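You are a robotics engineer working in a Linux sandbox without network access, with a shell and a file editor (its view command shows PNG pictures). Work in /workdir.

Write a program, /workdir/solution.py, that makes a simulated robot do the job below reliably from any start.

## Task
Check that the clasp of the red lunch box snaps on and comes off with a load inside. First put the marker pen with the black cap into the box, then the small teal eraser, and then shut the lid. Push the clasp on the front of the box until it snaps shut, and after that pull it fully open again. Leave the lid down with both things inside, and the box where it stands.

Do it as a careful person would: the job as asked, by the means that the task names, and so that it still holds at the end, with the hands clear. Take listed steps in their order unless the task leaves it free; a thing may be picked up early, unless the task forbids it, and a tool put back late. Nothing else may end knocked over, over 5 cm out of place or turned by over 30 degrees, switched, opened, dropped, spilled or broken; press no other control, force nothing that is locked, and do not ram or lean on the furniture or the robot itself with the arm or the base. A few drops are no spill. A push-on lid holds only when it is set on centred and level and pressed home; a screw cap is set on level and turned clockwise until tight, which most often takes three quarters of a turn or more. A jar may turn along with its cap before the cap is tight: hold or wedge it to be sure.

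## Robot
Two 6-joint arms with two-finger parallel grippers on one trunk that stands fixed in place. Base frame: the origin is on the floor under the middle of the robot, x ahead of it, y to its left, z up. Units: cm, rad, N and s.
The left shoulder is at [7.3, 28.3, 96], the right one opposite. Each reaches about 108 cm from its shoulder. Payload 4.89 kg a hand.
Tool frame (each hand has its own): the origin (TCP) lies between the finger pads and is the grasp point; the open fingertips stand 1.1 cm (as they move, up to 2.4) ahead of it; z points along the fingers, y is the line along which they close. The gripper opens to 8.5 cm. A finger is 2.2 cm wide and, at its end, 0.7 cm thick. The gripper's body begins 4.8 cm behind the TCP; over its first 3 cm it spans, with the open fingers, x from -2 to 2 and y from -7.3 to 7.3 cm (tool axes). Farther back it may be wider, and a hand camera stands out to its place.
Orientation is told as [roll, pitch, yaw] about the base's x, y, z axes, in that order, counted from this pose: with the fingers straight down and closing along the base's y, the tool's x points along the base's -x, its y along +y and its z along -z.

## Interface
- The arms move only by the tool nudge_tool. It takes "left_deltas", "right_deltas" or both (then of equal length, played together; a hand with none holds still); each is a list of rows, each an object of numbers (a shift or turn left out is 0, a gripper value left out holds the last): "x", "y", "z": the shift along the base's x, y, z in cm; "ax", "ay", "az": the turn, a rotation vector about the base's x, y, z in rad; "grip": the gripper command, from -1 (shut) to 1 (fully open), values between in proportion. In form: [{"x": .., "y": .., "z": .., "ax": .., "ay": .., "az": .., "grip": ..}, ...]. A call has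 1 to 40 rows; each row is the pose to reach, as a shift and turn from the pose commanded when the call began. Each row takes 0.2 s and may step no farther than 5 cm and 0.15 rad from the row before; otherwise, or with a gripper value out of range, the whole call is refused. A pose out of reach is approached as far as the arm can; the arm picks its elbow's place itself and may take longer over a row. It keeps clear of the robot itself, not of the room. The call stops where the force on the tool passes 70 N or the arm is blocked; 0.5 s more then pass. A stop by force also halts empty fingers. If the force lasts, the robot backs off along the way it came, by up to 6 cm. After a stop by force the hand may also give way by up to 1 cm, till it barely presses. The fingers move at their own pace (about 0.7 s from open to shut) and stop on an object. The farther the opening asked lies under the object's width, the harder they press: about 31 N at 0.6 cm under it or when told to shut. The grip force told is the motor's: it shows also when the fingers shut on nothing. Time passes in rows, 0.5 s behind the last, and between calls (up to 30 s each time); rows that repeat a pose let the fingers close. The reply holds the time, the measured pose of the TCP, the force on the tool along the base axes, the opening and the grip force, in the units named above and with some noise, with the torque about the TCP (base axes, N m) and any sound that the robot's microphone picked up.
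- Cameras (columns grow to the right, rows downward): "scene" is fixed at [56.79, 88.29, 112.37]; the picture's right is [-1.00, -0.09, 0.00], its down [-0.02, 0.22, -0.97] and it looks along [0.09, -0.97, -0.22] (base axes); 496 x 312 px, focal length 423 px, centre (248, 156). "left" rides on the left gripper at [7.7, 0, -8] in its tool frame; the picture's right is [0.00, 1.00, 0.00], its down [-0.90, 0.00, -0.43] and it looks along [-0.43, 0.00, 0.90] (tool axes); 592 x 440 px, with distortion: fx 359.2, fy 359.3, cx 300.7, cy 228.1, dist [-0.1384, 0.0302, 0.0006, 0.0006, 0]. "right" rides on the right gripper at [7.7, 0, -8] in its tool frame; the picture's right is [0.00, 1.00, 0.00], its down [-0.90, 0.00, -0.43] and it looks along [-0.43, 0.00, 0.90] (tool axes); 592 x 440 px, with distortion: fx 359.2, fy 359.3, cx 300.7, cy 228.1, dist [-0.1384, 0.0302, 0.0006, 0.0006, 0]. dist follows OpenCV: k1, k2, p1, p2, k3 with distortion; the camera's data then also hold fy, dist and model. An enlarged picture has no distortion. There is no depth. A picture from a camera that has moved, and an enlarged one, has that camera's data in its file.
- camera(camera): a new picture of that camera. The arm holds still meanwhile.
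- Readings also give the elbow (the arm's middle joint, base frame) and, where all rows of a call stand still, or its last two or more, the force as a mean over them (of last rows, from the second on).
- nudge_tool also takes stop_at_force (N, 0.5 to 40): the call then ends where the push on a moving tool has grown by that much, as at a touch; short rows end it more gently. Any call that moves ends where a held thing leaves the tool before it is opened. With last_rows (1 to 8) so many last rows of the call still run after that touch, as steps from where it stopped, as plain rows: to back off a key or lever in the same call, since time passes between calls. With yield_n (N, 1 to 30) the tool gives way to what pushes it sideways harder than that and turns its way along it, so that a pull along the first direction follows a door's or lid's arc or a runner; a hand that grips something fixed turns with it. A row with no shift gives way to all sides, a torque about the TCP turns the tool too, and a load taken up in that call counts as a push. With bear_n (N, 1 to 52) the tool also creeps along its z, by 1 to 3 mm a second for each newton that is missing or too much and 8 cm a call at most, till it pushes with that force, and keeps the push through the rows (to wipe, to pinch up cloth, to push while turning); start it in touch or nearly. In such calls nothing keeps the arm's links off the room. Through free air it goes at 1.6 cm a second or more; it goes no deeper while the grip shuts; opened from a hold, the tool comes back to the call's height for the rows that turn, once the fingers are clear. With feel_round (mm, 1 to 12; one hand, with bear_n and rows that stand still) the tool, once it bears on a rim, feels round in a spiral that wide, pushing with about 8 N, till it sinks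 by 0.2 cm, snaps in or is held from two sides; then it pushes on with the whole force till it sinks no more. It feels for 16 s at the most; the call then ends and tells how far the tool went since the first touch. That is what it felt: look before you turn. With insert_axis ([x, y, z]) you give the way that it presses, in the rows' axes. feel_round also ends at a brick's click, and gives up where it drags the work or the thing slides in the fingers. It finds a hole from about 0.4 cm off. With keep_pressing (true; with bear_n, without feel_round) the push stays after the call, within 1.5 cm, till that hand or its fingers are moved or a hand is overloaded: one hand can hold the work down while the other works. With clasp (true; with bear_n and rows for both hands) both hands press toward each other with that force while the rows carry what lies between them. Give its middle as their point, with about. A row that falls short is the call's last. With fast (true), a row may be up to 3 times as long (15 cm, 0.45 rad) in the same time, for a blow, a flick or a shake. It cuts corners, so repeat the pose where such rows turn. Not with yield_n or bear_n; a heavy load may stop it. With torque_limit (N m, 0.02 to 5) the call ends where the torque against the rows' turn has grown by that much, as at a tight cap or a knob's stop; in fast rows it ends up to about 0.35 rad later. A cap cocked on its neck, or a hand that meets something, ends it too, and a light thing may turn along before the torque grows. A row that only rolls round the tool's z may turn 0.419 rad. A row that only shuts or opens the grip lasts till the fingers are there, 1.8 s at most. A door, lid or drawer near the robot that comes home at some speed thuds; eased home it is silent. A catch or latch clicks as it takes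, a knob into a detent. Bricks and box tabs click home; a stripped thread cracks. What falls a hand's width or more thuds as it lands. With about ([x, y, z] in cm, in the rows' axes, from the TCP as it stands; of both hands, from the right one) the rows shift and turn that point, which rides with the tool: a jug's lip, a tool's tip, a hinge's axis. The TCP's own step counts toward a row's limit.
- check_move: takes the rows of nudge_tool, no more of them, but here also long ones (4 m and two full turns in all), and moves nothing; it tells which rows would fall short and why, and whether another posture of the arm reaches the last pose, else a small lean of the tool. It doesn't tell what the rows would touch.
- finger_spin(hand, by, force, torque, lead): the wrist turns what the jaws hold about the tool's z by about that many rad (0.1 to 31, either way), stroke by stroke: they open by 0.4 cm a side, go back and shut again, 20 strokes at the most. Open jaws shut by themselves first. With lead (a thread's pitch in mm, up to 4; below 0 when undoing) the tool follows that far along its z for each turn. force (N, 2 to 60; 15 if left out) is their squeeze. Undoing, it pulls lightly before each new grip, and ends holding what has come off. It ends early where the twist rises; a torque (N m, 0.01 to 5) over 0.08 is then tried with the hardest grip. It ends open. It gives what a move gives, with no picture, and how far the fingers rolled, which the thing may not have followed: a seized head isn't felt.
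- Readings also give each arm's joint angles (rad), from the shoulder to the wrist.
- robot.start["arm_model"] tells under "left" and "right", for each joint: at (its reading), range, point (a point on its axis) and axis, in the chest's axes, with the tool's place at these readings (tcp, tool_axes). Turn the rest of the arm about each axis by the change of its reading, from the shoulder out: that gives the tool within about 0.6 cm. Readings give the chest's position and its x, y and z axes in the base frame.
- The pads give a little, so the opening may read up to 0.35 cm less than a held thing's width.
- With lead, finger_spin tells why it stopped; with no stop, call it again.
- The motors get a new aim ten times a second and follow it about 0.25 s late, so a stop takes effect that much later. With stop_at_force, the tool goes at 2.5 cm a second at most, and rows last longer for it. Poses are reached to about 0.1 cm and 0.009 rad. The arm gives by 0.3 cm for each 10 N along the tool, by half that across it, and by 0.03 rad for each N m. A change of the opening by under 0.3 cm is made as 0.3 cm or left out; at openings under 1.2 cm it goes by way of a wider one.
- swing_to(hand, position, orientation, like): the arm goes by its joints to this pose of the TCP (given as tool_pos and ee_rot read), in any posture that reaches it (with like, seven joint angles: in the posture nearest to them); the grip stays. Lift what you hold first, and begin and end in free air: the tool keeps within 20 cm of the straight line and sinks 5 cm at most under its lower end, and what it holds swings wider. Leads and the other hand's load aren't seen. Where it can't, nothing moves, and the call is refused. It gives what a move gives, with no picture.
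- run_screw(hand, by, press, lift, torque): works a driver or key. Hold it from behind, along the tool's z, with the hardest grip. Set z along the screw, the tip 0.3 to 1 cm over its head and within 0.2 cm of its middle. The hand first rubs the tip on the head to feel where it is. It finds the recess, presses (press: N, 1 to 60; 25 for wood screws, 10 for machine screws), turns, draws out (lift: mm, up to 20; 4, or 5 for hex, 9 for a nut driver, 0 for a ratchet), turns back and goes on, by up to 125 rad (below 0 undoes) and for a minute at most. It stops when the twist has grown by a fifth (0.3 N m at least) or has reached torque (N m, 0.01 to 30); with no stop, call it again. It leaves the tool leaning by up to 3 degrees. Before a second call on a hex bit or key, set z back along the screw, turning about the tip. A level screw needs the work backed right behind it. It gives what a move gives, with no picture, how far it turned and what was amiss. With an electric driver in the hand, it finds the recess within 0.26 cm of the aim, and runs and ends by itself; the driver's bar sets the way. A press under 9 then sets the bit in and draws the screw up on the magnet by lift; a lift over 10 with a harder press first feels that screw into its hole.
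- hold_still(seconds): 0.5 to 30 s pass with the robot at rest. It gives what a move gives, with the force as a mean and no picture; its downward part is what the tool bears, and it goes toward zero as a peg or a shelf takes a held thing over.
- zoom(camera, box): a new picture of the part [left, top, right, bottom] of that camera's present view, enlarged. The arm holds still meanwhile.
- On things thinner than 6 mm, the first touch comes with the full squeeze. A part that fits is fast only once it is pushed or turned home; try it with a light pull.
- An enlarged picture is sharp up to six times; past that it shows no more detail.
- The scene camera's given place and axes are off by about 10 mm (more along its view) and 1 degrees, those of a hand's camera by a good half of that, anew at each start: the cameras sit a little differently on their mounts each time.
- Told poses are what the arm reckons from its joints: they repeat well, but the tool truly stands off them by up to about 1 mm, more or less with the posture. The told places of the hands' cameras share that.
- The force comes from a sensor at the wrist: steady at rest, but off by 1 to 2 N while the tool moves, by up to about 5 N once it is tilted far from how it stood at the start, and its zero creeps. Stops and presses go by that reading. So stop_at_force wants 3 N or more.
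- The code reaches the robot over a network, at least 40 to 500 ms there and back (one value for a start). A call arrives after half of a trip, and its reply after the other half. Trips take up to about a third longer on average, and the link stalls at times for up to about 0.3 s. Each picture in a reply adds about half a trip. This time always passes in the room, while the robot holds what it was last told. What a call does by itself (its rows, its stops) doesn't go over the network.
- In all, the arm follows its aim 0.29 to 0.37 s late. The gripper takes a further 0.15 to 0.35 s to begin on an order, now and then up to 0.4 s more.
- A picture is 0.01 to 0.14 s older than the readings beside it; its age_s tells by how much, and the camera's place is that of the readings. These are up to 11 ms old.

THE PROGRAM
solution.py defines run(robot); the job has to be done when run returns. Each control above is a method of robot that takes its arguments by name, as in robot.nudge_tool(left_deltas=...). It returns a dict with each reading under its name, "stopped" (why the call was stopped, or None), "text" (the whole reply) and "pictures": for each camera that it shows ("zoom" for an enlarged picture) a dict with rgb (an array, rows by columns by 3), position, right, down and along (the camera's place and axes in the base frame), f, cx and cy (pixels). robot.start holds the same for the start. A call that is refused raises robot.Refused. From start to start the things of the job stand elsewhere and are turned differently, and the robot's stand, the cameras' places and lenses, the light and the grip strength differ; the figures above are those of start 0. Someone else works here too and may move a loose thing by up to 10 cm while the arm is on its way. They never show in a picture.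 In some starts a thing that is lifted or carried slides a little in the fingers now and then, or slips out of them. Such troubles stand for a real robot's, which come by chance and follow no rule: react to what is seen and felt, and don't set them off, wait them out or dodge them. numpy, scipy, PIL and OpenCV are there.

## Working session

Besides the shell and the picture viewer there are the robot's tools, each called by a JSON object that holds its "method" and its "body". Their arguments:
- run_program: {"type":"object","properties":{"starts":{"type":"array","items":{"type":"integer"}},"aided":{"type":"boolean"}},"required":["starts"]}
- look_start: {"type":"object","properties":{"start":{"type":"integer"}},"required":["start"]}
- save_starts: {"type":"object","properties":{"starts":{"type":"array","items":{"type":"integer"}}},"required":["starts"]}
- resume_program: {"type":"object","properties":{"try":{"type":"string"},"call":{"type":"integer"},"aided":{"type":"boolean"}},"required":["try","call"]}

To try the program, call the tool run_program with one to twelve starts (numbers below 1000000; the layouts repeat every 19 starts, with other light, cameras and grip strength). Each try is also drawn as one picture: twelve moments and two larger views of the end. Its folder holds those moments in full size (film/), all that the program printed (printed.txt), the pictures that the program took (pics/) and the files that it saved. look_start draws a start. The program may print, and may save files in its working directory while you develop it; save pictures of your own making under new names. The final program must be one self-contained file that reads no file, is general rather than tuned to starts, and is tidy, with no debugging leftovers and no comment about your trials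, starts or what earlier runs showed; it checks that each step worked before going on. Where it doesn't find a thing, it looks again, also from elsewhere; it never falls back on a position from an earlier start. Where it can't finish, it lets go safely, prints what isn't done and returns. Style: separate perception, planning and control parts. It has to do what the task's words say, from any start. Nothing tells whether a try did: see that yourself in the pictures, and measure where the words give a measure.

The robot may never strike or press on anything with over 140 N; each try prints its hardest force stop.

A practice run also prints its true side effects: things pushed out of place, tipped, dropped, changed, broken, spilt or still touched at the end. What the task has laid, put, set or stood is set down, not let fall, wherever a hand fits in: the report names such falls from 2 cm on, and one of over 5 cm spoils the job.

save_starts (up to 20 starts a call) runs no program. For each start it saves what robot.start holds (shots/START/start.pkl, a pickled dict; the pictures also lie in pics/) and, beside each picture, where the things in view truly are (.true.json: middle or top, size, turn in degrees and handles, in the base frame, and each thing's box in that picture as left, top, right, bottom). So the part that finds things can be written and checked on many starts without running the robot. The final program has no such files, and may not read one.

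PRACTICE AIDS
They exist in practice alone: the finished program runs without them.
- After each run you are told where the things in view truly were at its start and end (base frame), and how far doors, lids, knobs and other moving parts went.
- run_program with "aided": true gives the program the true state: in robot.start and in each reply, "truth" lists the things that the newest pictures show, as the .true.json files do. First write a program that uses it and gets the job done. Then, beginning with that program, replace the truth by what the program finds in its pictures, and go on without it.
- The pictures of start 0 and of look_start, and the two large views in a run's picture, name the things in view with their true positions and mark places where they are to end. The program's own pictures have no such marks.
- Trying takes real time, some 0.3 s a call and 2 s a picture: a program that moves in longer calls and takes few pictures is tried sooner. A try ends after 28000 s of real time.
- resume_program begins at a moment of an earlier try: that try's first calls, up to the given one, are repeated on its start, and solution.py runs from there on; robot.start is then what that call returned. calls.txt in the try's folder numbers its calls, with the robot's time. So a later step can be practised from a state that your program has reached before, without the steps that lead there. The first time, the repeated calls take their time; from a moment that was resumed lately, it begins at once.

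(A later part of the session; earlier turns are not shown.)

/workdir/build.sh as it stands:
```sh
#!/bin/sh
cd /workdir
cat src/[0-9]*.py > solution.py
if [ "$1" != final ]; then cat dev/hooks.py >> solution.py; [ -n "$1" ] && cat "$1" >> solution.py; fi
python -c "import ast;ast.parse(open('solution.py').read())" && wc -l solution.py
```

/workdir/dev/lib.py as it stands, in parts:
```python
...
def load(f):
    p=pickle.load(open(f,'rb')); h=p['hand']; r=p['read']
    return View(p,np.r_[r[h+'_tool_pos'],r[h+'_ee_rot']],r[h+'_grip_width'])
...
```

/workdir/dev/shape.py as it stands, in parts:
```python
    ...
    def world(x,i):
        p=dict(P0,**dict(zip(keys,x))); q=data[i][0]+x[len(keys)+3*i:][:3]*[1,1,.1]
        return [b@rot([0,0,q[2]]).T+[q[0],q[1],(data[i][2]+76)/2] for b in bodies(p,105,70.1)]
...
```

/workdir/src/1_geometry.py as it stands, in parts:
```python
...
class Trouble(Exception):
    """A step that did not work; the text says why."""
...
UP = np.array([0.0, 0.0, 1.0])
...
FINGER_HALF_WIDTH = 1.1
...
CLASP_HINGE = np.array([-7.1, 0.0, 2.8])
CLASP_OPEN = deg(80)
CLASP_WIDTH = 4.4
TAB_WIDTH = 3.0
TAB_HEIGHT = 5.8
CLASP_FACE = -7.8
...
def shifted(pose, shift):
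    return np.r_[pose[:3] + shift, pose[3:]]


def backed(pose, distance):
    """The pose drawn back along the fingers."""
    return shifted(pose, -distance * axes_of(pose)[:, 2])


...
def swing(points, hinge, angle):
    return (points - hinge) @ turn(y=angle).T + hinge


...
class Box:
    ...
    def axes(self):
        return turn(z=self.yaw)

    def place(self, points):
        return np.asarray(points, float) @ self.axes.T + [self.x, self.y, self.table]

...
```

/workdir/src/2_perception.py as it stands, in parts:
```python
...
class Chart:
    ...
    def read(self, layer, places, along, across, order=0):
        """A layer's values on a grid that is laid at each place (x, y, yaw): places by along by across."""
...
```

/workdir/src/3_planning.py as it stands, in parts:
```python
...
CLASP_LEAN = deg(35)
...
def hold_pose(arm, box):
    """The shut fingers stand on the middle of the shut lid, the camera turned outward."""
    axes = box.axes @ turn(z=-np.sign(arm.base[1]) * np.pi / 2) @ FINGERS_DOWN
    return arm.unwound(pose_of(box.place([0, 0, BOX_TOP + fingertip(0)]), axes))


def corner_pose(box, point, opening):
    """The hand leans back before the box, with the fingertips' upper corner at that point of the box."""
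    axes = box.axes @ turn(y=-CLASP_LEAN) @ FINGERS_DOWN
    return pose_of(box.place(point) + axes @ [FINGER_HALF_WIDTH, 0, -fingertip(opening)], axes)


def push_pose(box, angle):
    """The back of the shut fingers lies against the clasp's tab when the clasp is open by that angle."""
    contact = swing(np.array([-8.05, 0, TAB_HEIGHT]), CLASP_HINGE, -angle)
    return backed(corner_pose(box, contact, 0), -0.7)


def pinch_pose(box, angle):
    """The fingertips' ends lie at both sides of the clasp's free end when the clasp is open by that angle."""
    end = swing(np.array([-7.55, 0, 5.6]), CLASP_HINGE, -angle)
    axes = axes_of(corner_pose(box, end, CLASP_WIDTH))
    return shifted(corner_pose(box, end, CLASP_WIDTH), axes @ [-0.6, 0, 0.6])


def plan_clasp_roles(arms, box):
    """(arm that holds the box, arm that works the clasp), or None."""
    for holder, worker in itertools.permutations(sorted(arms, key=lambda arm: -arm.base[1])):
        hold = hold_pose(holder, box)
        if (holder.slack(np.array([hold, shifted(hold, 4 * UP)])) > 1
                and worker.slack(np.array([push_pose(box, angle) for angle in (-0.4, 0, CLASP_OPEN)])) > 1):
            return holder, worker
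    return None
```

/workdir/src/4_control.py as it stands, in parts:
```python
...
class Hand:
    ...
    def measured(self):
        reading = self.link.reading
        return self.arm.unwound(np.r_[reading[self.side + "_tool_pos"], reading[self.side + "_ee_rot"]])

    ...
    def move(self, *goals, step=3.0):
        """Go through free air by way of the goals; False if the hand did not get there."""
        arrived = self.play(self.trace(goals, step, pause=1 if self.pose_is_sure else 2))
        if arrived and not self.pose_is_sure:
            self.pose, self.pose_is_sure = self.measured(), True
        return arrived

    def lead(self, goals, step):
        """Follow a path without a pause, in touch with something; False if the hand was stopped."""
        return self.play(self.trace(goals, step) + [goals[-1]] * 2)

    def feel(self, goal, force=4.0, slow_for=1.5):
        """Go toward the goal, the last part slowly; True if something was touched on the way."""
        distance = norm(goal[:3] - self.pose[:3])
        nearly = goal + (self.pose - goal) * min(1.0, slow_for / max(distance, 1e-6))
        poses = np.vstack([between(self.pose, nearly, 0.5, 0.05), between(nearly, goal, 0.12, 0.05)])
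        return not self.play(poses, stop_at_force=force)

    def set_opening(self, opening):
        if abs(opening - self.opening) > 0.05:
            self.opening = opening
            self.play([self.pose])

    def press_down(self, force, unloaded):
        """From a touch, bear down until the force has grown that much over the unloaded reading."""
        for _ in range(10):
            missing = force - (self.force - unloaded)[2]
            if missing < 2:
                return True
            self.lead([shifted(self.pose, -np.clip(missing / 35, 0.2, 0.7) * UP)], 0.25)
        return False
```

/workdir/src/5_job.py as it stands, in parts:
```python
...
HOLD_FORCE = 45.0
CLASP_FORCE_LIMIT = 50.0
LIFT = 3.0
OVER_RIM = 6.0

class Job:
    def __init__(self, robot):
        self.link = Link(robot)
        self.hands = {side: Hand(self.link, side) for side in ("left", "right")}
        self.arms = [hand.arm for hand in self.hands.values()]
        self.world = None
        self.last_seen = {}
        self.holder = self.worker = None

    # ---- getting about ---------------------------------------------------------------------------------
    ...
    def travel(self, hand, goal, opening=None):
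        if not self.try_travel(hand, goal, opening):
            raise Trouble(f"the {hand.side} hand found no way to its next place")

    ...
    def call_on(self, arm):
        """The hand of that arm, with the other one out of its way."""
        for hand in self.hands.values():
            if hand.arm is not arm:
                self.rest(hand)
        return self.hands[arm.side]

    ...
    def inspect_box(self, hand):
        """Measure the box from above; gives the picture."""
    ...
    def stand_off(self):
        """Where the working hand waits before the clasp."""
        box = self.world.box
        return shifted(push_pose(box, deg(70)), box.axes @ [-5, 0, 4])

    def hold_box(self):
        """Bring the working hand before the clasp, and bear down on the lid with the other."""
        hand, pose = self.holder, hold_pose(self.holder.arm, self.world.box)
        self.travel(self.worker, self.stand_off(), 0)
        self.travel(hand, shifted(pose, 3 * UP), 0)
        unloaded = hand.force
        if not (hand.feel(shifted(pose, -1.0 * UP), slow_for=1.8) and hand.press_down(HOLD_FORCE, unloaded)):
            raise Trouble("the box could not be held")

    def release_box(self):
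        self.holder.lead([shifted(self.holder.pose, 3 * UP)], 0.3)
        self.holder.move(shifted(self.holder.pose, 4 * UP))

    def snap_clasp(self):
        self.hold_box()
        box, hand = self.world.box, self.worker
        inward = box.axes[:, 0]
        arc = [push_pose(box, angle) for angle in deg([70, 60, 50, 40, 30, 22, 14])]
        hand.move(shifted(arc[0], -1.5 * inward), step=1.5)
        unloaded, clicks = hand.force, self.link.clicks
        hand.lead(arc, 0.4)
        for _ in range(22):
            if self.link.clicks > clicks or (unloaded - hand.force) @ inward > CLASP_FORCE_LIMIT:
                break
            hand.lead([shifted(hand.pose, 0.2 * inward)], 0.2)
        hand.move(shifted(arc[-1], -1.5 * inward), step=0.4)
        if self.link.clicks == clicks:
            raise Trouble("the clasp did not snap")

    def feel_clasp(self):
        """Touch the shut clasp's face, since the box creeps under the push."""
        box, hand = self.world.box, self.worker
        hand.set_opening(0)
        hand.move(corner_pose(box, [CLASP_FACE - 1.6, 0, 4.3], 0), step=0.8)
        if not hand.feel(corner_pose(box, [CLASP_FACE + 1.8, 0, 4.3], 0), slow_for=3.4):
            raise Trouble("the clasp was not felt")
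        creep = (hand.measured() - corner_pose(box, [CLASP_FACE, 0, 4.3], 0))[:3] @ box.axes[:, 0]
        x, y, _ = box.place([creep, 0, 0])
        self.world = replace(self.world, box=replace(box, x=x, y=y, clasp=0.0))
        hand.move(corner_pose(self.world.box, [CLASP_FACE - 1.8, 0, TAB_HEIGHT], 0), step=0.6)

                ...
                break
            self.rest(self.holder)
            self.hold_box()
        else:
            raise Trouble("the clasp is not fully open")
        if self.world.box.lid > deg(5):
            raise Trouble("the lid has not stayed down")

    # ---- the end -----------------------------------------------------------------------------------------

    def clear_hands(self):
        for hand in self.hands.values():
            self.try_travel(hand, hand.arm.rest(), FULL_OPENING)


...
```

```bash
cd /workdir && ls runs/ runs/009_start4 | head -80; awk '$1>=60' runs/009_start4/log.txt | grep -v '^start' | sed -n '1,140p' | cut -c1-260 | awk '($1+0>=61)||($1=="*")' | tail -110
```

```text
runs/:
002_start0
003_start4
004_start4
005_start4
006_start2
006_start3
006_start4
007_start4
008_start0
008_start1
008_start14
008_start16
008_start17
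008_start18
008_start2
008_start3
008_start5
008_start6
008_start8
008_start9
009_start2
009_start4

runs/009_start4:
calls.txt
film
film.png
log.txt
pics
printed.txt
solution.py
start.pkl
v000l.pkl
v000r.pkl
v002l.pkl
v004r.pkl
v007r.pkl
v009r.pkl
v011r.pkl
v014l.pkl
v016l.pkl
v018l.pkl
v021r.pkl
v028r.pkl
v034r.pkl
v036r.pkl
v043r.pkl
v049r.pkl
v052l.pkl
v061r.pkl
v137l.pkl
v139l.pkl
v158l.pkl
v160l.pkl
61 camera right 
62 t150 move<travel<hold_box r 8 [52.93, 14.87, 83.68] F [0.6, -0.9, -0.2] w 0.0 g 34.4 
63 t154 move<travel<hold_box l 15 [70.01, 14.96, 88.78] F [-0.1, -0.3, 0.1] w 0.0 g 34.3 
64 t157 feel<hold_box<snap_clasp l 20 [70.01, 14.97, 85.83] F [0.6, 0.0, 0.8] w 0.0 g 33.0  lun=([70.0, 15.0, 78.2], -90.0, 0) stopped in row 14 (left hand): the force on the tool changed by as much as was asked; the commanded pose now lies on the row's line, 
65 t159 lead<press_down<hold_box l 5 [70.0, 14.97, 85.81] F [-3.2, 1.3, 15.2] w 0.0 g 33.1 
66 t161 lead<press_down<hold_box l 5 [70.0, 14.97, 85.8] F [-6.9, 2.4, 29.5] w 0.0 g 32.4  clasp=70.3
67 t162 lead<press_down<hold_box l 4 [70.0, 14.97, 85.79] F [-8.8, 3.4, 38.0] w 0.0 g 33.1 
68 t164 lead<press_down<hold_box l 3 [70.01, 14.97, 85.79] F [-10.0, 3.5, 42.3] w 0.0 g 32.7 
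69 t165 lead<press_down<hold_box l 3 [70.01, 14.97, 85.79] F [-11.0, 4.0, 46.3] w 0.0 g 32.7 
70 t168 move<snap_clasp r 5 [56.43, 14.89, 79.76] F [0.2, -0.9, -0.5] w 0.0 g 34.7 oF [-10.8, 3.8, 46.7]  clasp=70.4
71 t172 lead<snap_clasp r 18 [59.35, 14.96, 82.23] F [-2.3, -0.2, -0.8] w 0.0 g 33.0 oF [-10.1, 3.7, 46.2]  clasp=6.8
72 t174 lead<snap_clasp r 3 [59.4, 14.97, 82.23] F [-6.7, -2.4, -0.7] w 0.0 g 33.2 oF [-9.8, 3.6, 45.8]  clasp=6.1
73 t175 lead<snap_clasp r 3 [59.5, 14.99, 82.17] F [-10.3, -2.0, -0.8] w 0.0 g 33.0 oF [-9.2, 3.3, 45.7]  clasp=5.6
74 t176 lead<snap_clasp r 3 [59.64, 15.0, 82.15] F [-11.8, -2.4, -1.0] w 0.0 g 33.2 oF [-7.0, 3.0, 44.8]  mar=([72.2, 14.8, 77.3], 90.0, 0) lun=([70.1, 15.0, 78.1], -90.0, 0) era=([68.0, 14.7, 77.0], 90.0, 0) clasp=5.3
75 t178 lead<snap_clasp r 3 [59.73, 15.0, 82.14] F [-13.6, -3.0, -1.0] w 0.0 g 33.2 oF [-5.1, 2.7, 44.5]  mar=([72.3, 14.8, 77.3], 90.0, 0) lun=([70.2, 15.0, 78.1], -90.0, 0) era=([68.1, 14.7, 77.0], 90.0, 0) clasp=5.1
76 t179 lead<snap_clasp r 3 [59.85, 15.02, 82.15] F [-16.0, -2.7, -0.7] w 0.0 g 32.8 oF [-2.5, 2.3, 43.8]  mar=([72.4, 14.8, 77.3], 90.0, 0) lun=([70.3, 15.0, 78.1], -90.0, 0) era=([68.2, 14.7, 77.0], 90.0, 0) clasp=4.8
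77 t180 lead<snap_clasp r 3 [59.96, 15.06, 82.11] F [-18.0, -2.5, -0.8] w 0.0 g 32.5 oF [-0.3, 2.1, 43.2]  mar=([72.5, 14.8, 77.3], 90.0, 0) lun=([70.4, 15.0, 78.1], -90.0, 0) era=([68.3, 14.7, 77.0], 90.0, 0) clasp=4.5
78 t182 lead<snap_clasp r 3 [60.32, 15.01, 82.15] F [-14.5, -2.0, -0.6] w 0.0 g 32.6 oF [1.9, 1.7, 42.9]  mar=([72.6, 14.8, 77.3], 90.0, 0) lun=([70.5, 15.0, 78.1], -90.0, 0) clasp=-0.0 heard: click
79 t184 move<snap_clasp r 9 [57.9, 14.93, 82.22] F [0.7, -0.9, -0.8] w 0.0 g 35.1 oF [1.2, 1.4, 43.4] 
80 t186 move<feel_clasp<pull_off r 2 [58.4, 14.94, 81.64] F [0.4, -0.9, -0.6] w 0.0 g 34.7 oF [1.0, 1.3, 43.4] 
81 t190 feel<feel_clasp<pull_off r 30 [60.4, 14.88, 81.51] F [-0.4, -1.1, 0.1] w 0.0 g 34.7  lun=([70.5, 14.9, 78.2], -90.0, 0) era=([68.4, 14.7, 77.0], 90.0, 0) stopped in row 21 (right hand): the force on the tool changed by as much as was asked; the command
82 t194 move<feel_clasp<pull_off r 7 [58.53, 14.94, 83.2] F [0.5, -0.8, -0.9] w 0.0 g 34.8 
83 t195 set_opening<pull_off<<genexpr> r 1 [58.51, 14.94, 83.2] F [0.2, -0.7, -0.9] w 4.0  lun=([70.6, 14.9, 78.2], -90.0, 0)
84 t197 move<pull_off<<genexpr> r 5 [60.29, 14.97, 83.07] F [-0.3, -1.0, -0.6] w 4.0 
85 t198 set_opening<pull_off<<genexpr> r 1 [60.27, 14.97, 83.09] F [-1.1, -2.0, -0.5] w 2.99 g 42.5  lun=([70.6, 15.0, 78.2], -90.0, 0)
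86 t200 lead<pull_off<<genexpr> r 4 [60.21, 14.96, 83.07] F [4.0, -1.2, -0.7] w 2.99 g 42.7  lun=([70.5, 14.9, 78.2], -90.0, 0) clasp=0.1
87 t202 lead<pull_off<<genexpr> r 4 [60.11, 14.98, 83.08] F [4.7, -1.4, 0.5] w 2.99 g 42.6  mar=([72.5, 14.8, 77.3], 90.0, 0) lun=([70.4, 14.9, 78.2], -90.0, 0) era=([68.2, 14.7, 77.0], 90.0, 0)
88 t203 lead<pull_off<<genexpr> r 4 [59.89, 14.98, 83.07] F [6.1, -1.2, 2.1] w 2.99 g 42.6  mar=([72.3, 14.8, 77.3], 90.0, 0) lun=([70.2, 15.0, 78.2], -90.0, 0) era=([68.1, 14.7, 77.0], 90.0, 0)
89 t205 lead<pull_off<<genexpr> r 4 [59.74, 14.99, 83.04] F [6.0, -1.2, 2.4] w 2.99 g 42.8  mar=([72.2, 14.8, 77.3], 90.0, 0) lun=([70.1, 15.0, 78.2], -90.0, 0) era=([67.9, 14.7, 77.0], 90.0, 0)
90 t206 lead<pull_off<<genexpr> r 4 [59.61, 14.97, 83.03] F [6.0, -1.4, 3.6] w 2.99 g 43.0  mar=([72.0, 14.8, 77.3], 90.0, 0) lun=([69.9, 15.0, 78.2], -90.0, 0) era=([67.8, 14.7, 77.0], 90.0, 0)
91 t208 lead<pull_off<<genexpr> r 4 [59.45, 14.93, 83.03] F [6.9, -0.7, 3.7] w 2.99 g 42.7  mar=([71.9, 14.8, 77.3], 90.0, 0) lun=([69.8, 15.0, 78.2], -90.0, 0) era=([67.6, 14.7, 77.0], 90.0, 0)
92 t210 lead<pull_off<<genexpr> r 4 [59.24, 14.98, 83.0] F [7.6, -1.2, 5.2] w 2.99 g 43.4  mar=([71.7, 14.8, 77.3], 90.0, 0) lun=([69.6, 15.0, 78.2], -90.0, 0) era=([67.4, 14.7, 77.0], 90.0, 0) clasp=0.2
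93 t211 lead<pull_off<<genexpr> r 4 [59.02, 14.94, 82.97] F [6.2, -2.0, 5.1] w 2.99 g 42.2  mar=([71.5, 14.8, 77.3], 90.0, 0) lun=([69.4, 15.0, 78.2], -90.0, 0) era=([67.2, 14.7, 77.0], 90.0, 0) clasp=0.1
94 t213 lead<pull_off<<genexpr> r 4 [58.98, 14.95, 82.96] F [9.1, -1.9, 6.9] w 2.99 g 42.5  mar=([71.4, 14.8, 77.3], 90.0, 0) lun=([69.3, 15.0, 78.2], -90.0, 0) clasp=0.2
95 t214 lead<pull_off<<genexpr> r 4 [58.64, 14.98, 82.94] F [6.7, -1.0, 6.1] w 2.99 g 42.5  mar=([71.1, 14.8, 77.3], 90.0, 0) lun=([69.0, 15.0, 78.2], -90.0, 0) era=([66.9, 14.7, 77.0], 90.0, 0) clasp=0.1
96 t216 lead<pull_off<<genexpr> r 4 [58.48, 14.98, 82.91] F [7.8, -0.1, 8.3] w 2.99 g 43.1  mar=([71.0, 14.8, 77.3], 90.0, 0) lun=([68.9, 15.0, 78.2], -90.0, 0) era=([66.8, 14.7, 77.0], 90.0, 0) clasp=0.2
97 t218 lead<pull_off<<genexpr> r 4 [58.24, 15.0, 82.88] F [7.6, -1.1, 7.9] w 2.99 g 42.8  mar=([70.8, 14.8, 77.3], 90.0, 0) lun=([68.6, 15.0, 78.2], -90.0, 0) era=([66.6, 14.7, 77.0], 90.0, 0)
98 t219 lead<pull_off<<genexpr> r 4 [58.19, 15.0, 82.86] F [10.4, -0.4, 9.9] w 2.99 g 42.7 
99 t221 lead<pull_off<<genexpr> r 4 [57.95, 14.97, 82.86] F [7.4, -1.6, 9.9] w 2.99 g 43.4  mar=([70.6, 14.8, 77.3], 90.0, 0) lun=([68.3, 15.0, 78.2], -90.0, 0) era=([66.4, 14.7, 77.0], 90.0, 0)
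100 t222 lead<pull_off<<genexpr> r 4 [57.87, 15.0, 82.82] F [12.0, -1.1, 11.6] w 2.99 g 42.5  mar=([70.5, 14.8, 77.3], 90.0, 0) era=([66.3, 14.7, 77.0], 90.0, 0) clasp=0.3
101 t224 lead<pull_off<<genexpr> r 4 [57.61, 15.03, 82.79] F [9.7, -1.5, 11.3] w 2.99 g 42.4  mar=([70.3, 14.8, 77.3], 90.0, 0) lun=([68.0, 15.0, 78.2], -90.0, 0) era=([66.2, 14.7, 77.0], 90.0, 0)
102 t226 lead<pull_off<<genexpr> r 4 [57.56, 15.03, 82.78] F [11.4, -1.4, 13.1] w 2.99 g 42.9  mar=([70.3, 14.8, 77.4], 90.0, 0) era=([66.1, 14.7, 77.0], 90.0, 0)
103 t227 lead<pull_off<<genexpr> r 4 [57.23, 15.05, 82.72] F [9.7, -1.5, 13.3] w 2.99 g 42.8  mar=([70.0, 14.8, 77.3], 90.0, 0) lun=([67.7, 15.0, 78.2], -90.0, 0) era=([65.9, 14.7, 77.0], 90.0, 0)
104 t229 lead<pull_off<<genexpr> r 4 [57.19, 15.05, 82.71] F [12.3, -1.4, 13.4] w 2.99 g 42.5  mar=([70.0, 14.8, 77.4], 90.0, 0)
105 t230 lead<pull_off<<genexpr> r 4 [56.88, 15.0, 82.63] F [9.8, -0.7, 15.1] w 2.99 g 42.9  mar=([69.8, 14.8, 77.4], 90.0, 1) lun=([67.4, 15.0, 78.2], -90.0, 1) era=([65.7, 14.7, 77.0], 90.0, 1)
106 t232 set_opening<pull_off<<genexpr> r 1 [56.92, 15.0, 82.67] F [0.5, -1.0, -1.0] w 4.0  mar=([69.8, 14.8, 77.3], 90.0, 0) lun=([67.4, 15.1, 78.2], -90.0, 0) era=([65.7, 14.7, 77.0], 90.0, 0) clasp=0.0
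107 t234 move<pull_off<<genexpr> r 5 [58.24, 14.98, 83.23] F [0.0, -0.9, -0.4] w 4.0  mar=([70.6, 14.9, 77.3], 90.0, 0) lun=([68.2, 15.1, 78.2], -90.0, 0) era=([66.5, 14.7, 77.0], 90.0, 0)
108 t236 set_opening<feel_clasp<pull_off r 1 [58.16, 15.0, 83.26] F [-0.4, -1.3, 1.1] w 2.99 g 43.1  mar=([70.7, 14.8, 77.3], 91.0, 0)
109 t237 move<feel_clasp<pull_off r 3 [58.32, 15.09, 83.22] F [-12.5, -7.0, 26.9] w 2.99 g 42.3  mar=([70.8, 14.9, 77.3], 90.0, 0) lun=([68.4, 15.1, 78.2], -90.0, 0) era=([66.7, 14.8, 77.0], 90.0, 0)
110 t238 feel<feel_clasp<pull_off r 30 [58.5, 15.16, 83.2] F [3.5, -0.9, 1.6] w 2.99 g 43.4  mar=([71.0, 14.9, 77.3], 90.0, 0) lun=([68.6, 15.1, 78.2], -90.0, 0) era=([66.9, 14.8, 77.0], 90.0, 0) clasp=0.1 stopped in row 5 (right hand): the force on the tool c
111 t240 move<feel_clasp<pull_off r 6 [56.86, 14.86, 83.23] F [6.4, -0.3, 3.8] w 2.99 g 42.8  mar=([69.4, 14.8, 77.3], 91.0, 0) lun=([66.9, 15.0, 78.2], -89.0, 0) era=([65.2, 14.6, 77.0], 91.0, 0)
112 t242 set_opening<pull_off<<genexpr> r 1 [56.84, 14.84, 83.23] F [0.5, -0.9, -0.5] w 4.0  clasp=0.0
113 t244 move<pull_off<<genexpr> r 5 [58.03, 15.01, 83.26] F [-4.9, -0.3, 5.1] w 4.05 g 1.3  mar=([70.3, 14.9, 77.3], 91.0, 0) lun=([67.8, 15.1, 78.2], -89.0, 0) era=([66.1, 14.7, 77.0], 91.0, 0)
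114 t246 set_opening<pull_off<<genexpr> r 1 [58.13, 14.96, 83.34] F [-4.1, -3.8, 7.5] w 2.99 g 43.1  mar=([70.5, 14.9, 77.3], 91.0, 0) lun=([68.0, 15.1, 78.2], -89.0, 0) era=([66.3, 14.7, 77.0], 90.0, 0)
115 t248 lead<pull_off<<genexpr> r 4 [58.12, 14.97, 83.33] F [0.9, -3.4, 8.5] w 2.99 g 42.7  mar=([70.5, 14.8, 77.3], 91.0, 0) clasp=0.1
116 t249 lead<pull_off<<genexpr> r 4 [58.06, 14.97, 83.34] F [6.4, 0.2, 9.9] w 2.99 g 42.6  clasp=0.2
117 t251 lead<pull_off<<genexpr> r 4 [58.01, 14.97, 83.33] F [9.0, 0.2, 9.5] w 2.99 g 42.9  mar=([70.4, 14.8, 77.4], 91.0, 0) era=([66.2, 14.7, 77.0], 90.0, 0)
118 t252 lead<pull_off<<genexpr> r 4 [57.78, 14.98, 83.3] F [9.7, -0.2, 11.4] w 2.99 g 42.8  mar=([70.3, 14.8, 77.4], 91.0, 0) lun=([67.8, 15.1, 78.2], -90.0, 0) era=([66.1, 14.7, 77.0], 90.0, 0)
119 t254 lead<pull_off<<genexpr> r 4 [57.57, 14.97, 83.31] F [7.5, -1.1, 11.8] w 2.99 g 42.3  mar=([70.1, 14.8, 77.4], 91.0, 0) lun=([67.6, 15.1, 78.2], -90.0, 0) era=([65.9, 14.7, 77.0], 90.0, 0)
120 t256 lead<pull_off<<genexpr> r 4 [57.48, 14.98, 83.3] F [11.7, -0.7, 12.4] w 2.99 g 42.6  mar=([70.1, 14.8, 77.4], 91.0, 1) lun=([67.5, 15.1, 78.2], -90.0, 1) era=([65.9, 14.7, 77.0], 90.0, 1) clasp=0.3
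121 t257 lead<pull_off<<genexpr> r 4 [57.22, 14.99, 83.27] F [9.0, -1.0, 14.7] w 2.99 g 42.4  mar=([69.9, 14.8, 77.4], 91.0, 1) lun=([67.3, 15.0, 78.2], -90.0, 1) era=([65.7, 14.7, 77.0], 90.0, 1)
122 t259 lead<pull_off<<genexpr> r 4 [57.17, 15.0, 83.26] F [11.3, -1.4, 14.6] w 2.99 g 42.2  mar=([69.8, 14.8, 77.4], 91.0, 1) lun=([67.2, 15.0, 78.2], -90.0, 1)
123 t260 lead<pull_off<<genexpr> r 4 [56.99, 14.99, 83.24] F [11.9, 0.4, 15.8] w 2.99 g 42.3  mar=([69.7, 14.8, 77.5], 91.0, 1) lun=([67.1, 15.1, 78.3], -90.0, 1) era=([65.6, 14.7, 77.1], 90.0, 1) clasp=0.4
124 t262 lead<pull_off<<genexpr> r 4 [56.8, 14.99, 83.22] F [12.3, -0.8, 16.5] w 2.99 g 41.8  mar=([69.6, 14.8, 77.5], 91.0, 1) lun=([66.9, 15.0, 78.3], -90.0, 1) era=([65.4, 14.7, 77.1], 90.0, 1)
125 t264 lead<pull_off<<genexpr> r 4 [56.15, 14.98, 82.9] F [0.2, -1.9, 12.7] w 2.99 g 42.4  mar=([69.6, 14.8, 77.3], 91.0, 0) lun=([67.0, 15.0, 78.2], -90.0, 0) era=([65.4, 14.7, 77.0], 90.0, 0) clasp=15.1
126 t265 lead<open_clasp r 5 [56.1, 14.99, 82.85] F [-9.5, -5.3, 23.8] w 2.99 g 42.9  clasp=16.2
127 t267 set_opening<swing_open<open_clasp r 1 [56.13, 15.0, 82.78] F [0.1, -1.1, -0.6] w 5.8  clasp=14.3
128 t269 move<swing_open<open_clasp r 4 [57.6, 14.95, 81.36] F [-0.1, -1.1, -0.5] w 5.8  clasp=14.4
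129 t271 set_opening<swing_open<open_clasp r 1 [57.63, 14.95, 81.38] F [-1.6, -0.7, -0.3] w 4.4 g 42.5  mar=([69.7, 14.8, 77.3], 91.0, 0)
130 t275 lead<swing_open<open_clasp r 17 [57.07, 14.97, 80.71] F [-2.6, -4.2, 22.2] w 4.4 g 42.1  mar=([69.6, 14.8, 77.3], 91.0, 0) clasp=36.5
131 t277 set_opening<swing_open<open_clasp r 1 [57.05, 14.97, 80.71] F [0.4, -1.3, -0.2] w 5.8  clasp=36.7
132 t279 move<swing_open<open_clasp r 6 [54.24, 14.89, 83.57] F [0.5, -1.1, -0.9] w 5.8 
133 t282 lead<release_box<open_clasp l 12 [70.59, 14.92, 88.76] F [-0.1, -0.1, -0.5] w 0.0 g 35.0  lun=([67.0, 15.0, 78.1], -90.0, 0) clasp=36.8
134 t284 move<release_box<open_clasp l 4 [70.56, 14.9, 92.8] F [0.0, -0.4, -1.3] w 0.0 g 34.7 
135 t289 move<travel<rest r 20 [43.69, -41.97, 113.88] F [-0.2, 0.1, 0.0] w 5.8 
136 t290 move<views_of<inspect_clasp l 5 [61.41, 19.93, 93.01] F [0.2, -1.3, -0.9] w 8.52 
137 camera left 
138 t293 move<views_of<inspect_clasp l 5 [59.2, 19.41, 92.99] F [0.1, -0.8, -0.1] w 8.52 
139 camera left 
140 t298 move<travel<rest l 14 [43.92, 42.04, 113.96] F [0.0, -0.7, -0.1] w 8.52 
141 t303 move<travel<hold_box r 20 [49.57, 14.68, 83.55] F [0.2, -0.8, -0.8] w 0.0 g 33.6 
142 t307 move<travel<hold_box l 14 [67.0, 14.97, 88.69] F [-0.3, -0.4, 0.0] w 0.0 g 34.5 
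143 t310 feel<hold_box<open_clasp l 20 [67.02, 14.99, 85.85] F [0.4, -0.1, 1.1] w 0.0 g 33.3  lun=([67.0, 15.0, 78.2], -90.0, 0) stopped in row 14 (left hand): the force on the tool changed by as much as was asked; the commanded pose now lies on the row's line
144 t312 lead<press_down<hold_box l 5 [67.01, 14.98, 85.83] F [-3.3, 1.0, 15.5] w 0.0 g 32.9 
145 t314 lead<press_down<hold_box l 5 [67.01, 14.98, 85.82] F [-7.1, 2.1, 30.3] w 0.0 g 33.5 
146 t315 lead<press_down<hold_box l 4 [67.01, 14.98, 85.81] F [-9.2, 3.1, 39.1] w 0.0 g 33.1 
147 t317 lead<press_down<hold_box l 3 [67.02, 14.98, 85.81] F [-10.3, 3.5, 43.6] w 0.0 g 33.2 
148 t319 set_opening<swing_open<open_clasp r 1 [49.54, 14.63, 83.56] F [0.2, -1.3, -0.8] w 5.88 oF [-10.0, 3.2, 43.5]  clasp=36.9
149 t323 move<swing_open<open_clasp r 13 [56.13, 14.74, 81.52] F [-0.2, -1.2, -0.6] w 5.88 oF [-9.8, 3.1, 43.2]  era=([65.4, 14.6, 77.0], 90.0, 0)
150 t325 set_opening<swing_open<open_clasp r 1 [56.15, 14.85, 81.56] F [0.4, 3.6, 0.2] w 4.4 g 42.7 oF [-9.1, 2.3, 42.3]  mar=([69.7, 14.7, 77.3], 91.0, 0) lun=([67.1, 15.0, 78.2], -89.0, 0)
151 t329 lead<swing_open<open_clasp r 17 [55.47, 14.83, 79.96] F [-2.2, 1.8, 9.1] w 4.4 g 42.5 oF [-8.1, 1.9, 41.8]  era=([65.5, 14.6, 77.0], 90.0, 0) clasp=71.6
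152 t331 set_opening<swing_open<open_clasp r 1 [55.47, 14.8, 79.87] F [0.1, -1.4, -0.6] w 5.85 oF [-8.7, 2.0, 42.1]  clasp=72.6
153 t333 move<swing_open<open_clasp r 6 [52.61, 14.69, 83.52] F [0.7, -1.3, -1.0] w 5.85 oF [-8.6, 2.2, 42.1] 
154 t336 lead<release_box<open_clasp l 12 [67.01, 15.0, 86.79] F [-0.2, -0.5, -0.7] w 0.0 g 34.6  lun=([67.1, 15.0, 78.1], -89.0, 0)
155 t338 move<release_box<open_clasp l 4 [67.0, 14.97, 90.82] F [0.2, -0.6, -0.2] w 0.0 g 34.9 
156 t344 move<travel<rest r 20 [43.75, -41.97, 113.89] F [-0.7, 0.2, 0.0] w 5.85 
157 t346 move<views_of<inspect_clasp l 5 [59.82, 19.78, 93.02] F [0.2, -1.4, -0.7] w 8.52 
158 camera left 
159 t350 move<views_of<inspect_clasp l 5 [57.65, 19.22, 92.98] F [0.3, -0.5, -0.7] w 8.52 
160 camera left 
161 t355 move<clear_hands l 14 [43.98, 41.99, 114.0] F [0.0, -0.7, -0.3] w 8.52 
162 t357 move<clear_hands r 2 [43.69, -41.99, 113.88] F [-0.4, 0.1, 0.1] w 8.52 
```

```bash
cd /workdir && cp -r src src_v1 && python - <<'EOF'
import re
p='src/4_control.py'; s=open(p).read()
i=s.index('    def press_down(')
s=s[:i]+'''    def press(self, direction, force, reach, unloaded):
        """Creep along the direction until the push is that hard; False if it is not within reach.

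        Unlike a stop at a touch, this leaves the other hand's push as it is.
        """
        start = self.pose
        while (missing := force - (unloaded - self.force) @ direction) > 0:
            step = np.clip(missing / 35, 0.2, 0.7)
            if norm((self.pose - start)[:3]) > reach or not self.lead([shifted(self.pose, step * direction)], 0.25):
                return False
        return True


'''
open(p,'w').write(s)

p='src/5_job.py'; s=open(p).read()
i=s.index('    def hold_box('); j=s.index('    # ---- the end')
s=s[:i]+'''    def hold_box(self):
        """Bring the working hand before the clasp, and bear down on the lid with the other."""
        hand, pose = self.holder, hold_pose(self.holder.arm, self.world.box)
        self.travel(self.worker, self.stand_off(), 0)
        self.travel(hand, shifted(pose, 3 * UP), 0)
        unloaded = hand.force
        touched = hand.feel(shifted(pose, -1.0 * UP), slow_for=1.8)
        self.held_at = hand.measured()
        if not (touched and hand.press(-UP, HOLD_FORCE, 5.0, unloaded)):
            raise Trouble("the box could not be held")

    def follow_box(self):
        """The held box creeps a little under a push or a pull, and the holding fingertips go with it."""
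        now = self.holder.measured()
        self.world = replace(self.world, box=self.world.box.moved(now - self.held_at))
        self.held_at = now
        return self.world.box

    def release_box(self):
        self.follow_box()
        self.holder.lead([shifted(self.held_at, 1.0 * UP)], 0.3)
        self.holder.move(shifted(self.holder.pose, 5 * UP))
        self.held_at = None

    def snap_clasp(self):
        self.hold_box()
        box, hand = self.follow_box(), self.worker
        inward = box.axes[:, 0]
        arc = [push_pose(box, angle) for angle in deg([70, 60, 50, 40, 30, 22, 14])]
        hand.move(shifted(arc[0], -1.5 * inward), step=1.5)
        unloaded, clicks = hand.force, self.link.clicks
        hand.lead(arc, 0.4)
        for _ in range(25):
            if self.link.clicks > clicks or (unloaded - hand.force) @ inward > CLASP_FORCE_LIMIT:
                break
            hand.lead([shifted(hand.pose, 0.2 * inward)], 0.2)
        hand.move(shifted(arc[-1], -1.0 * inward), step=0.4)
        if self.link.clicks == clicks:
            raise Trouble("the clasp did not snap")

    def feel_clasp(self):
        """Touch the shut clasp's face, to know its place to a millimetre."""
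        box, hand = self.follow_box(), self.worker
        inward = box.axes[:, 0]
        hand.set_opening(0)
        hand.move(corner_pose(box, [CLASP_FACE - 1.6, 0, 4.3], 0), corner_pose(box, [CLASP_FACE - 0.6, 0, 4.3], 0), step=0.6)
        if not hand.press(inward, TOUCH_FORCE, 2.0, hand.force):
            raise Trouble("the clasp was not felt")
        box = self.follow_box()
        offset = (hand.measured() - corner_pose(box, [CLASP_FACE, 0, 4.3], 0))[:3] @ inward
        self.world = replace(self.world, box=replace(box.moved(offset * inward), clasp=0.0))
        hand.move(corner_pose(box, [CLASP_FACE - 1.6, 0, 4.3], 0), step=0.6)

    def pull_off(self):
        """Pinch the clasp's tab and pull until the catch gives; False if the fingers slid off."""
        self.feel_clasp()
        box, hand = self.follow_box(), self.worker
        outward = box.axes @ [-0.95, 0, -0.31]
        hand.set_opening(TAB_WIDTH + 1.2)
        hand.move(shifted(tab_pose(box, 0), -1.2 * box.axes[:, 0]), tab_pose(box, 0), step=0.5)
        unloaded, peak = hand.force, 0.0
        hand.set_opening(0)
        for _ in range(25):
            pull = (unloaded - hand.force) @ outward
            way = (hand.measured() - tab_pose(self.follow_box(), 0))[:3] @ outward
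            peak = max(peak, pull)
            if abs(hand.width - TAB_WIDTH) > 0.6 or pull > CLASP_FORCE_LIMIT:
                break
            if way > 0.7 and pull < max(4.0, 0.5 * peak):
                box = self.world.box
                hand.lead([tab_pose(box, angle) for angle in np.linspace(way / 3.1, deg(70), 6)[1:]], 0.25)
                return True
            hand.lead([shifted(hand.pose, 0.2 * outward)], 0.2)
        return False

    def lay_clasp_open(self):
        """Lead the loose clasp down to its stop; True if the stop is felt where it should be."""
        box, hand = self.follow_box(), self.worker
        hand.set_opening(CLASP_WIDTH + 1.4)
        hand.move(backed(hand.pose, 3), step=0.8)
        hand.set_opening(0)
        stop = stop_pose(box)
        hand.move(shifted(stop, 3.0 * UP), step=0.8)
        unloaded = hand.force
        hand.lead([shifted(stop, 0.6 * UP)], 0.25)
        felt = hand.press(-UP, TOUCH_FORCE, 1.6, unloaded) and abs(hand.measured()[2] - stop[2]) < 0.6
        hand.move(shifted(stop, 1.5 * UP), backed(shifted(stop, 1.5 * UP), 4), step=0.8)
        return felt

    def open_clasp(self):
        if not self.pull_off():
            raise Trouble("the clasp did not come off")
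        if not self.lay_clasp_open():
            raise Trouble("the clasp is not fully open")
        self.release_box()
        self.inspect_box(self.call_on(self.worker.arm))
        if self.world.box.lid > deg(5):
            raise Trouble("the lid has not stayed down")

'''+s[j:]
s=s.replace('''        self.holder = self.worker = None
''','''        self.holder = self.worker = self.held_at = None
''').replace('CLASP_FORCE_LIMIT = 50.0\n','CLASP_FORCE_LIMIT = 50.0\nTOUCH_FORCE = 3.5\n')
open(p,'w').write(s)

p='src/3_planning.py'; s=open(p).read()
i=s.index('def pinch_pose('); j=s.index('def plan_clasp_roles')
s=s[:i]+'''def tab_pose(box, angle):
    """The fingertips' upper corners pinch the sides of the tab when the clasp is open by that angle."""
    middle = swing(np.array([CLASP_FACE - 0.35, 0, TAB_HEIGHT]), CLASP_HINGE, -angle)
    return corner_pose(box, middle + [0.23, 0, 0], TAB_WIDTH)


def stop_pose(box):
    """The shut fingertips' lower corner rests on the free end of the fully open clasp."""
    end = swing(np.array([-7.4, 0, 5.6]), CLASP_HINGE, -CLASP_OPEN)
    return corner_pose(box, end + 2 * FINGER_HALF_WIDTH * np.array([np.cos(CLASP_LEAN), 0, np.sin(CLASP_LEAN)]), 0)


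'''+s[j:]
open(p,'w').write(s)

p='src/1_geometry.py'; s=open(p).read()
s=s.replace('''    def place(self, points):
''','''    def moved(self, shift):
        return replace(self, x=self.x + shift[0], y=self.y + shift[1])

    def place(self, points):
''')
open(p,'w').write(s)
EOF
sed -i 's/\*(\[.oF.,F\] if norm(F)>8 else \[\])/*(["oF",F,r[o+"_tool_pos"][:2]] if norm(F)>8 else [])/' dev/hooks.py
./build.sh; python - <<'EOF'
import json,glob
for s in range(19):
    t=json.load(open(glob.glob(f'/workdir/shots/{s}/pics/*scene.true.json')[0]))
    t=t if isinstance(t,list) else t.get('things',t)
    print(s,[(x['name'][10:],x.get('now')) for x in t if x['name'] in('lunch box clasp','lunch box lid')],end='; ')
EOF
```

```text
1494 solution.py
0 [('lid', 105.0), ('clasp', 70.1)]; 1 [('lid', 105.0), ('clasp', 70.1)]; 2 [('lid', 105.0), ('clasp', 70.1)]; 3 [('lid', 105.0), ('clasp', 70.1)]; 4 [('lid', 105.0), ('clasp', 70.1)]; 5 [('lid', 105.0), ('clasp', 70.1)]; 6 [('lid', 105.0), ('clasp', 70.1)]; 7 [('lid', 105.0), ('clasp', 70.1)]; 8 [('lid', 105.0), ('clasp', 70.1)]; 9 [('lid', 105.0), ('clasp', 70.1)]; 10 [('lid', 105.0), ('clasp', 70.1)]; 11 [('lid', 105.0), ('clasp', 70.1)]; 12 [('lid', 105.0), ('clasp', 70.1)]; 13 [('lid', 105.0), ('clasp', 70.1)]; 14 [('lid', 105.0), ('clasp', 70.1)]; 15 [('lid', 105.0), ('clasp', 70.1)]; 16 [('lid', 105.0), ('clasp', 70.1)]; 17 [('lid', 105.0), ('clasp', 70.1)]; 18 [('lid', 105.0), ('clasp', 70.1)]; 
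```

{"method": "run_program", "body": {"starts": [4,2], "aided": true}}

```text
start 4: the program ran to its end; ended at 245 s after 109 calls; force stops 0; side effects: none; picture: runs/010_start4/film.png
truly, at the start (base frame, cm): marker pen middle [78.4, -22.1, 76.9], turned 8.0 degrees; lunch box middle [70.0, 15.0, 78.1], turned -90.0 degrees; eraser middle [66.6, -26.2, 76.6], turned 91.0 degrees; lunch box lid middle [81.2, 15.0, 87.0], turned to 105.0 degrees (shut 0.0, open 105.0); lunch box clasp middle [61.3, 15.0, 78.8], turned to 70.1 degrees (shut 0.0, open 80.0)
truly, at the end (base frame, cm): marker pen middle [72.4, 14.6, 77.3], turned 90.0 degrees; lunch box middle [70.3, 14.9, 78.1], turned -90.0 degrees; eraser middle [68.1, 14.7, 77.0], turned 90.0 degrees; lunch box lid middle [70.1, 14.9, 82.7], turned to -0.0 degrees (shut 0.0, open 105.0); lunch box clasp middle [61.7, 14.9, 78.5], turned to 80.0 degrees (shut 0.0, open 80.0)
truly, parts that move: lunch box lid turns from 0 (shut) to 105 (open) degrees: 105 at the start, -0 to 105 on the way, -0 at the end; lunch box clasp turns from 0 (shut) to 80 (open) degrees: 70.1 at the start, -0 to 80 on the way, 80 at the end; near front hook tab turns from 90 (shut) to 0 (open) degrees: 20 at the start, 20 to 36 on the way, 36 at the end; near end wall turns from 90 (shut) to 0 (open) degrees: 38 at the start, 38 to 38 on the way, 38 at the end; near lid corner tab turns from 90 (shut) to 0 (open) degrees: 41.9 at the start, 0 to 41.9 on the way, 41.9 at the end; near lid side flap turns from 90 (shut) to 0 (open) degrees: 31.9 at the start, 31.9 to 31.9 on the way, 31.9 at the end; near back hook tab turns from 90 (shut) to 0 (open) degrees: 62 at the start, 62 to 62 on the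 way, 62 at the end; tuck flap turns from 90 (shut) to 0 (open) degrees: 0 at the start, 0 to 34 on the way, 0 at the end
Done: both things are in the box, the lid is down, and the clasp snapped shut and is open again.

start 2: the program ran to its end; ended at 300 s after 121 calls; force stops 0; side effects: none; picture: runs/010_start2/film.png
truly, at the start (base frame, cm): marker pen middle [79.9, -10.8, 76.9], turned 158.0 degrees; lunch box middle [75.9, 33.1, 78.1], turned -86.0 degrees; eraser middle [68.2, -9.2, 76.6], turned -24.0 degrees; lunch box lid middle [87.0, 34.0, 87.0], turned to 105.0 degrees (shut 0.0, open 105.0); lunch box clasp middle [67.2, 32.4, 78.8], turned to 70.1 degrees (shut 0.0, open 80.0)
truly, at the end (base frame, cm): marker pen middle [78.3, 33.7, 77.3], turned 94.0 degrees; lunch box middle [76.3, 33.1, 78.1], turned -86.0 degrees; eraser middle [73.9, 33.0, 77.0], turned -85.0 degrees; lunch box lid middle [76.0, 33.1, 82.7], turned to -0.0 degrees (shut 0.0, open 105.0); lunch box clasp middle [67.6, 32.4, 78.5], turned to 80.0 degrees (shut 0.0, open 80.0)
truly, parts that move: lunch box lid turns from 0 (shut) to 105 (open) degrees: 105 at the start, -0 to 105 on the way, -0 at the end; lunch box clasp turns from 0 (shut) to 80 (open) degrees: 70.1 at the start, -0 to 80 on the way, 80 at the end; near lid corner tab turns from 90 (shut) to 0 (open) degrees: 41.9 at the start, 41.9 to 41.9 on the way, 41.9 at the end; near lid side flap turns from 90 (shut) to 0 (open) degrees: 31.9 at the start, 31.9 to 31.9 on the way, 31.9 at the end; near front hook tab turns from 90 (shut) to 0 (open) degrees: 20 at the start, -0 to 20 on the way, -0 at the end; near end wall turns from 90 (shut) to 0 (open) degrees: 38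 at the start, 32 to 38 on the way, 32 at the end; near back hook tab turns from 90 (shut) to 0 (open) degrees: 62 at the start, 62 to 62 on the way, 62 at the end; front wall turns from 90 (shut) to 0 (open) degrees: 52 at the start, -0.1 to 52 on the way, -0.1 at the end
Done: both things are in the box, the lid is down, and the clasp snapped shut and is open again.
```

```bash
cd /workdir && awk '($1+0>=69)' runs/010_start4/log.txt | sed -E 's/ (mar|era)=\([^)]*\)//g; s/<open_clasp//; s/<snap_clasp//' | cut -c1-200
```

```text
69 t166 lead<press<hold_box l 3 [70.12, 14.97, 85.8] F [-10.9, 4.2, 46.1] w 0.0 g 32.6 
70 t169 move r 5 [56.55, 14.91, 79.73] F [0.1, -1.1, -0.8] w 0.0 g 34.4 oF [-10.6, 4.2, 45.7] [70.12, 14.96]  clasp=70.4
71 t173 lead r 18 [59.37, 14.92, 82.22] F [-3.2, -2.9, -0.7] w 0.0 g 32.7 oF [-9.9, 3.8, 45.7] [70.14, 14.96]  clasp=6.6
72 t174 lead r 3 [59.45, 14.96, 82.2] F [-7.4, -2.9, -0.7] w 0.0 g 32.9 oF [-9.3, 3.6, 45.5] [70.15, 14.96]  clasp=6.1
73 t176 lead r 3 [59.51, 14.98, 82.19] F [-9.8, -2.8, -1.0] w 0.0 g 33.0 oF [-9.0, 3.7, 45.2] [70.16, 14.96]  lun=([70.1, 15.0, 78.2], -90.0, 0) clasp=5.7
74 t177 lead r 3 [59.67, 14.97, 82.16] F [-12.7, -2.3, -0.8] w 0.0 g 33.1 oF [-5.4, 3.1, 44.6] [70.26, 14.94]  lun=([70.2, 15.0, 78.1], -90.0, 0) clasp=5.2
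75 t179 lead r 3 [59.75, 14.97, 82.18] F [-14.5, -1.3, -0.7] w 0.0 g 32.7 oF [-3.5, 2.6, 44.3] [70.31, 14.93]  clasp=5.0
76 t180 lead r 3 [59.86, 14.98, 82.17] F [-16.9, -3.0, -0.6] w 0.0 g 32.5 oF [-0.7, 2.4, 43.4] [70.38, 14.95]  lun=([70.3, 15.0, 78.1], -90.0, 0) clasp=4.7
77 t181 lead r 3 [60.23, 15.01, 82.2] F [-12.7, -1.9, -0.5] w 0.0 g 33.1 oF [0.8, 2.4, 43.5] [70.48, 14.92]  lun=([70.4, 15.0, 78.1], -90.0, 0) clasp=-0.0 heard: click
78 t184 move r 7 [58.53, 14.94, 82.32] F [0.3, -1.3, -0.6] w 0.0 g 34.9 oF [0.5, 2.3, 43.9] [70.48, 14.91] 
79 t186 move<feel_clasp<pull_off r 6 [59.85, 14.87, 81.63] F [-0.1, -0.9, -0.6] w 0.0 g 34.3 oF [0.3, 2.2, 43.9] [70.48, 14.91] 
80 t187 lead<press<feel_clasp r 3 [60.05, 14.87, 81.68] F [0.0, -1.0, -0.3] w 0.0 g 34.9 oF [0.4, 1.8, 43.7] [70.48, 14.91] 
81 t188 lead<press<feel_clasp r 3 [60.2, 14.83, 81.67] F [0.3, -1.1, -0.6] w 0.0 g 35.1 oF [0.4, 1.8, 43.9] [70.48, 14.9]  lun=([70.4, 14.9, 78.1], -90.0, 0)
82 t190 lead<press<feel_clasp r 3 [60.31, 14.89, 81.65] F [-3.6, -1.6, 0.2] w 0.0 g 32.8 oF [0.7, 1.7, 43.5] [70.48, 14.9] 
83 t191 move<feel_clasp<pull_off r 4 [58.84, 14.88, 81.67] F [0.3, -1.0, -0.9] w 0.0 g 34.8 oF [0.7, 1.7, 43.8] [70.48, 14.9] 
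84 t193 set_opening<pull_off r 1 [58.82, 14.83, 81.66] F [0.6, -1.0, -0.8] w 4.23 oF [0.3, 1.6, 43.8] [70.48, 14.89] 
85 t195 move<pull_off r 8 [60.23, 14.88, 83.14] F [-0.3, -0.8, -0.4] w 4.23 oF [0.4, 1.4, 43.8] [70.48, 14.89] 
86 t197 set_opening<pull_off r 1 [60.25, 14.9, 83.2] F [-0.7, 2.0, -0.1] w 2.99 g 42.5 oF [0.5, 1.2, 43.7] [70.48, 14.88] 
87 t198 lead<pull_off r 3 [60.23, 14.88, 83.19] F [5.4, 2.2, 0.7] w 2.99 g 42.4 oF [0.1, 1.1, 44.3] [70.47, 14.88]  clasp=0.2
88 t200 lead<pull_off r 3 [60.21, 14.87, 83.19] F [7.5, 3.4, 1.4] w 2.99 g 42.4 oF [0.0, 0.9, 44.1] [70.46, 14.87] 
89 t201 lead<pull_off r 3 [60.15, 14.87, 83.15] F [12.5, 2.9, 2.4] w 2.99 g 43.1 oF [-0.9, 0.9, 44.5] [70.44, 14.88]  clasp=0.3
90 t202 lead<pull_off r 3 [60.1, 14.86, 83.14] F [17.5, 3.9, 2.3] w 2.99 g 42.5 oF [-1.9, 0.7, 44.8] [70.41, 14.87]  lun=([70.3, 14.9, 78.1], -90.0, 0) clasp=0.6
91 t204 lead<pull_off r 3 [59.49, 14.84, 82.88] F [5.4, 1.0, -0.5] w 2.99 g 42.5 oF [-0.9, 0.9, 43.2] [70.39, 14.83]  clasp=11.6
92 t205 lead<pull_off r 3 [59.41, 14.83, 82.8] F [6.7, 0.8, -0.7] w 2.99 g 43.0 oF [-2.4, 0.3, 44.8] [70.38, 14.82]  clasp=13.6
93 t209 lead<pull_off r 16 [57.92, 14.79, 80.48] F [-4.0, -0.9, 4.1] w 2.99 g 42.3 oF [-1.4, 0.3, 43.8] [70.39, 14.81]  clasp=62.5
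94 t210 set_opening<lay_clasp_open r 1 [58.05, 14.74, 80.24] F [0.3, -0.9, -0.5] w 5.8 oF [-1.7, 0.4, 44.4] [70.39, 14.81]  clasp=65.0
95 t212 move<lay_clasp_open r 5 [56.32, 14.75, 82.64] F [0.3, -0.9, -0.8] w 5.8 oF [-1.4, 0.4, 44.2] [70.4, 14.81] 
96 t214 set_opening<lay_clasp_open r 1 [56.31, 14.74, 82.65] F [0.2, -1.2, -0.6] w 0.0 g 34.5 oF [-1.8, 0.2, 44.1] [70.4, 14.81] 
97 t216 move<lay_clasp_open r 7 [59.94, 14.76, 84.65] F [0.2, -0.9, -0.9] w 0.0 g 34.1 oF [-1.2, 0.4, 44.4] [70.41, 14.81]  clasp=65.1
98 t219 lead<lay_clasp_open r 12 [59.96, 14.75, 82.32] F [0.5, -1.1, -0.4] w 0.0 g 34.6 oF [-1.2, 0.2, 44.3] [70.41, 14.81]  clasp=73.6
99 t221 lead<press<lay_clasp_open r 3 [59.99, 14.73, 82.08] F [0.4, -1.2, -0.2] w 0.0 g 34.9 oF [-1.2, 0.1, 44.5] [70.41, 14.81]  clasp=77.8
100 t222 lead<press<lay_clasp_open r 3 [59.95, 14.77, 81.98] F [0.6, -0.9, 2.0] w 0.0 g 32.7 oF [-1.0, 0.1, 44.1] [70.41, 14.81]  clasp=80.0
101 t224 lead<press<lay_clasp_open r 3 [59.95, 14.77, 81.96] F [0.0, -1.6, 6.1] w 0.0 g 32.7 oF [-0.7, 0.3, 44.0] [70.42, 14.81] 
102 t226 move<lay_clasp_open r 9 [57.71, 14.78, 86.43] F [0.2, -1.3, -0.9] w 0.0 g 34.5 oF [-1.0, 0.1, 44.3] [70.42, 14.81] 
103 t230 lead<release_box l 13 [70.41, 14.83, 86.85] F [-0.2, -0.5, -0.4] w 0.0 g 34.8 
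104 t231 move<release_box l 4 [70.41, 14.83, 91.79] F [-0.2, -0.6, -0.9] w 0.0 g 35.0 
105 t235 move<travel<rest l 15 [43.93, 41.93, 114.0] F [0.1, -0.7, -0.6] w 0.0 g 34.8 
106 t238 move<views_of<inspect_box r 7 [62.32, 14.8, 104.28] F [0.2, -0.2, -0.3] w 8.52 
107 camera right 
108 t240 move<clear_hands l 2 [43.94, 41.93, 114.01] F [0.1, -0.6, -0.5] w 8.52 
109 t245 move<clear_hands r 19 [44.0, -41.96, 114.04] F [0.3, 0.1, 0.1] w 8.52 
```

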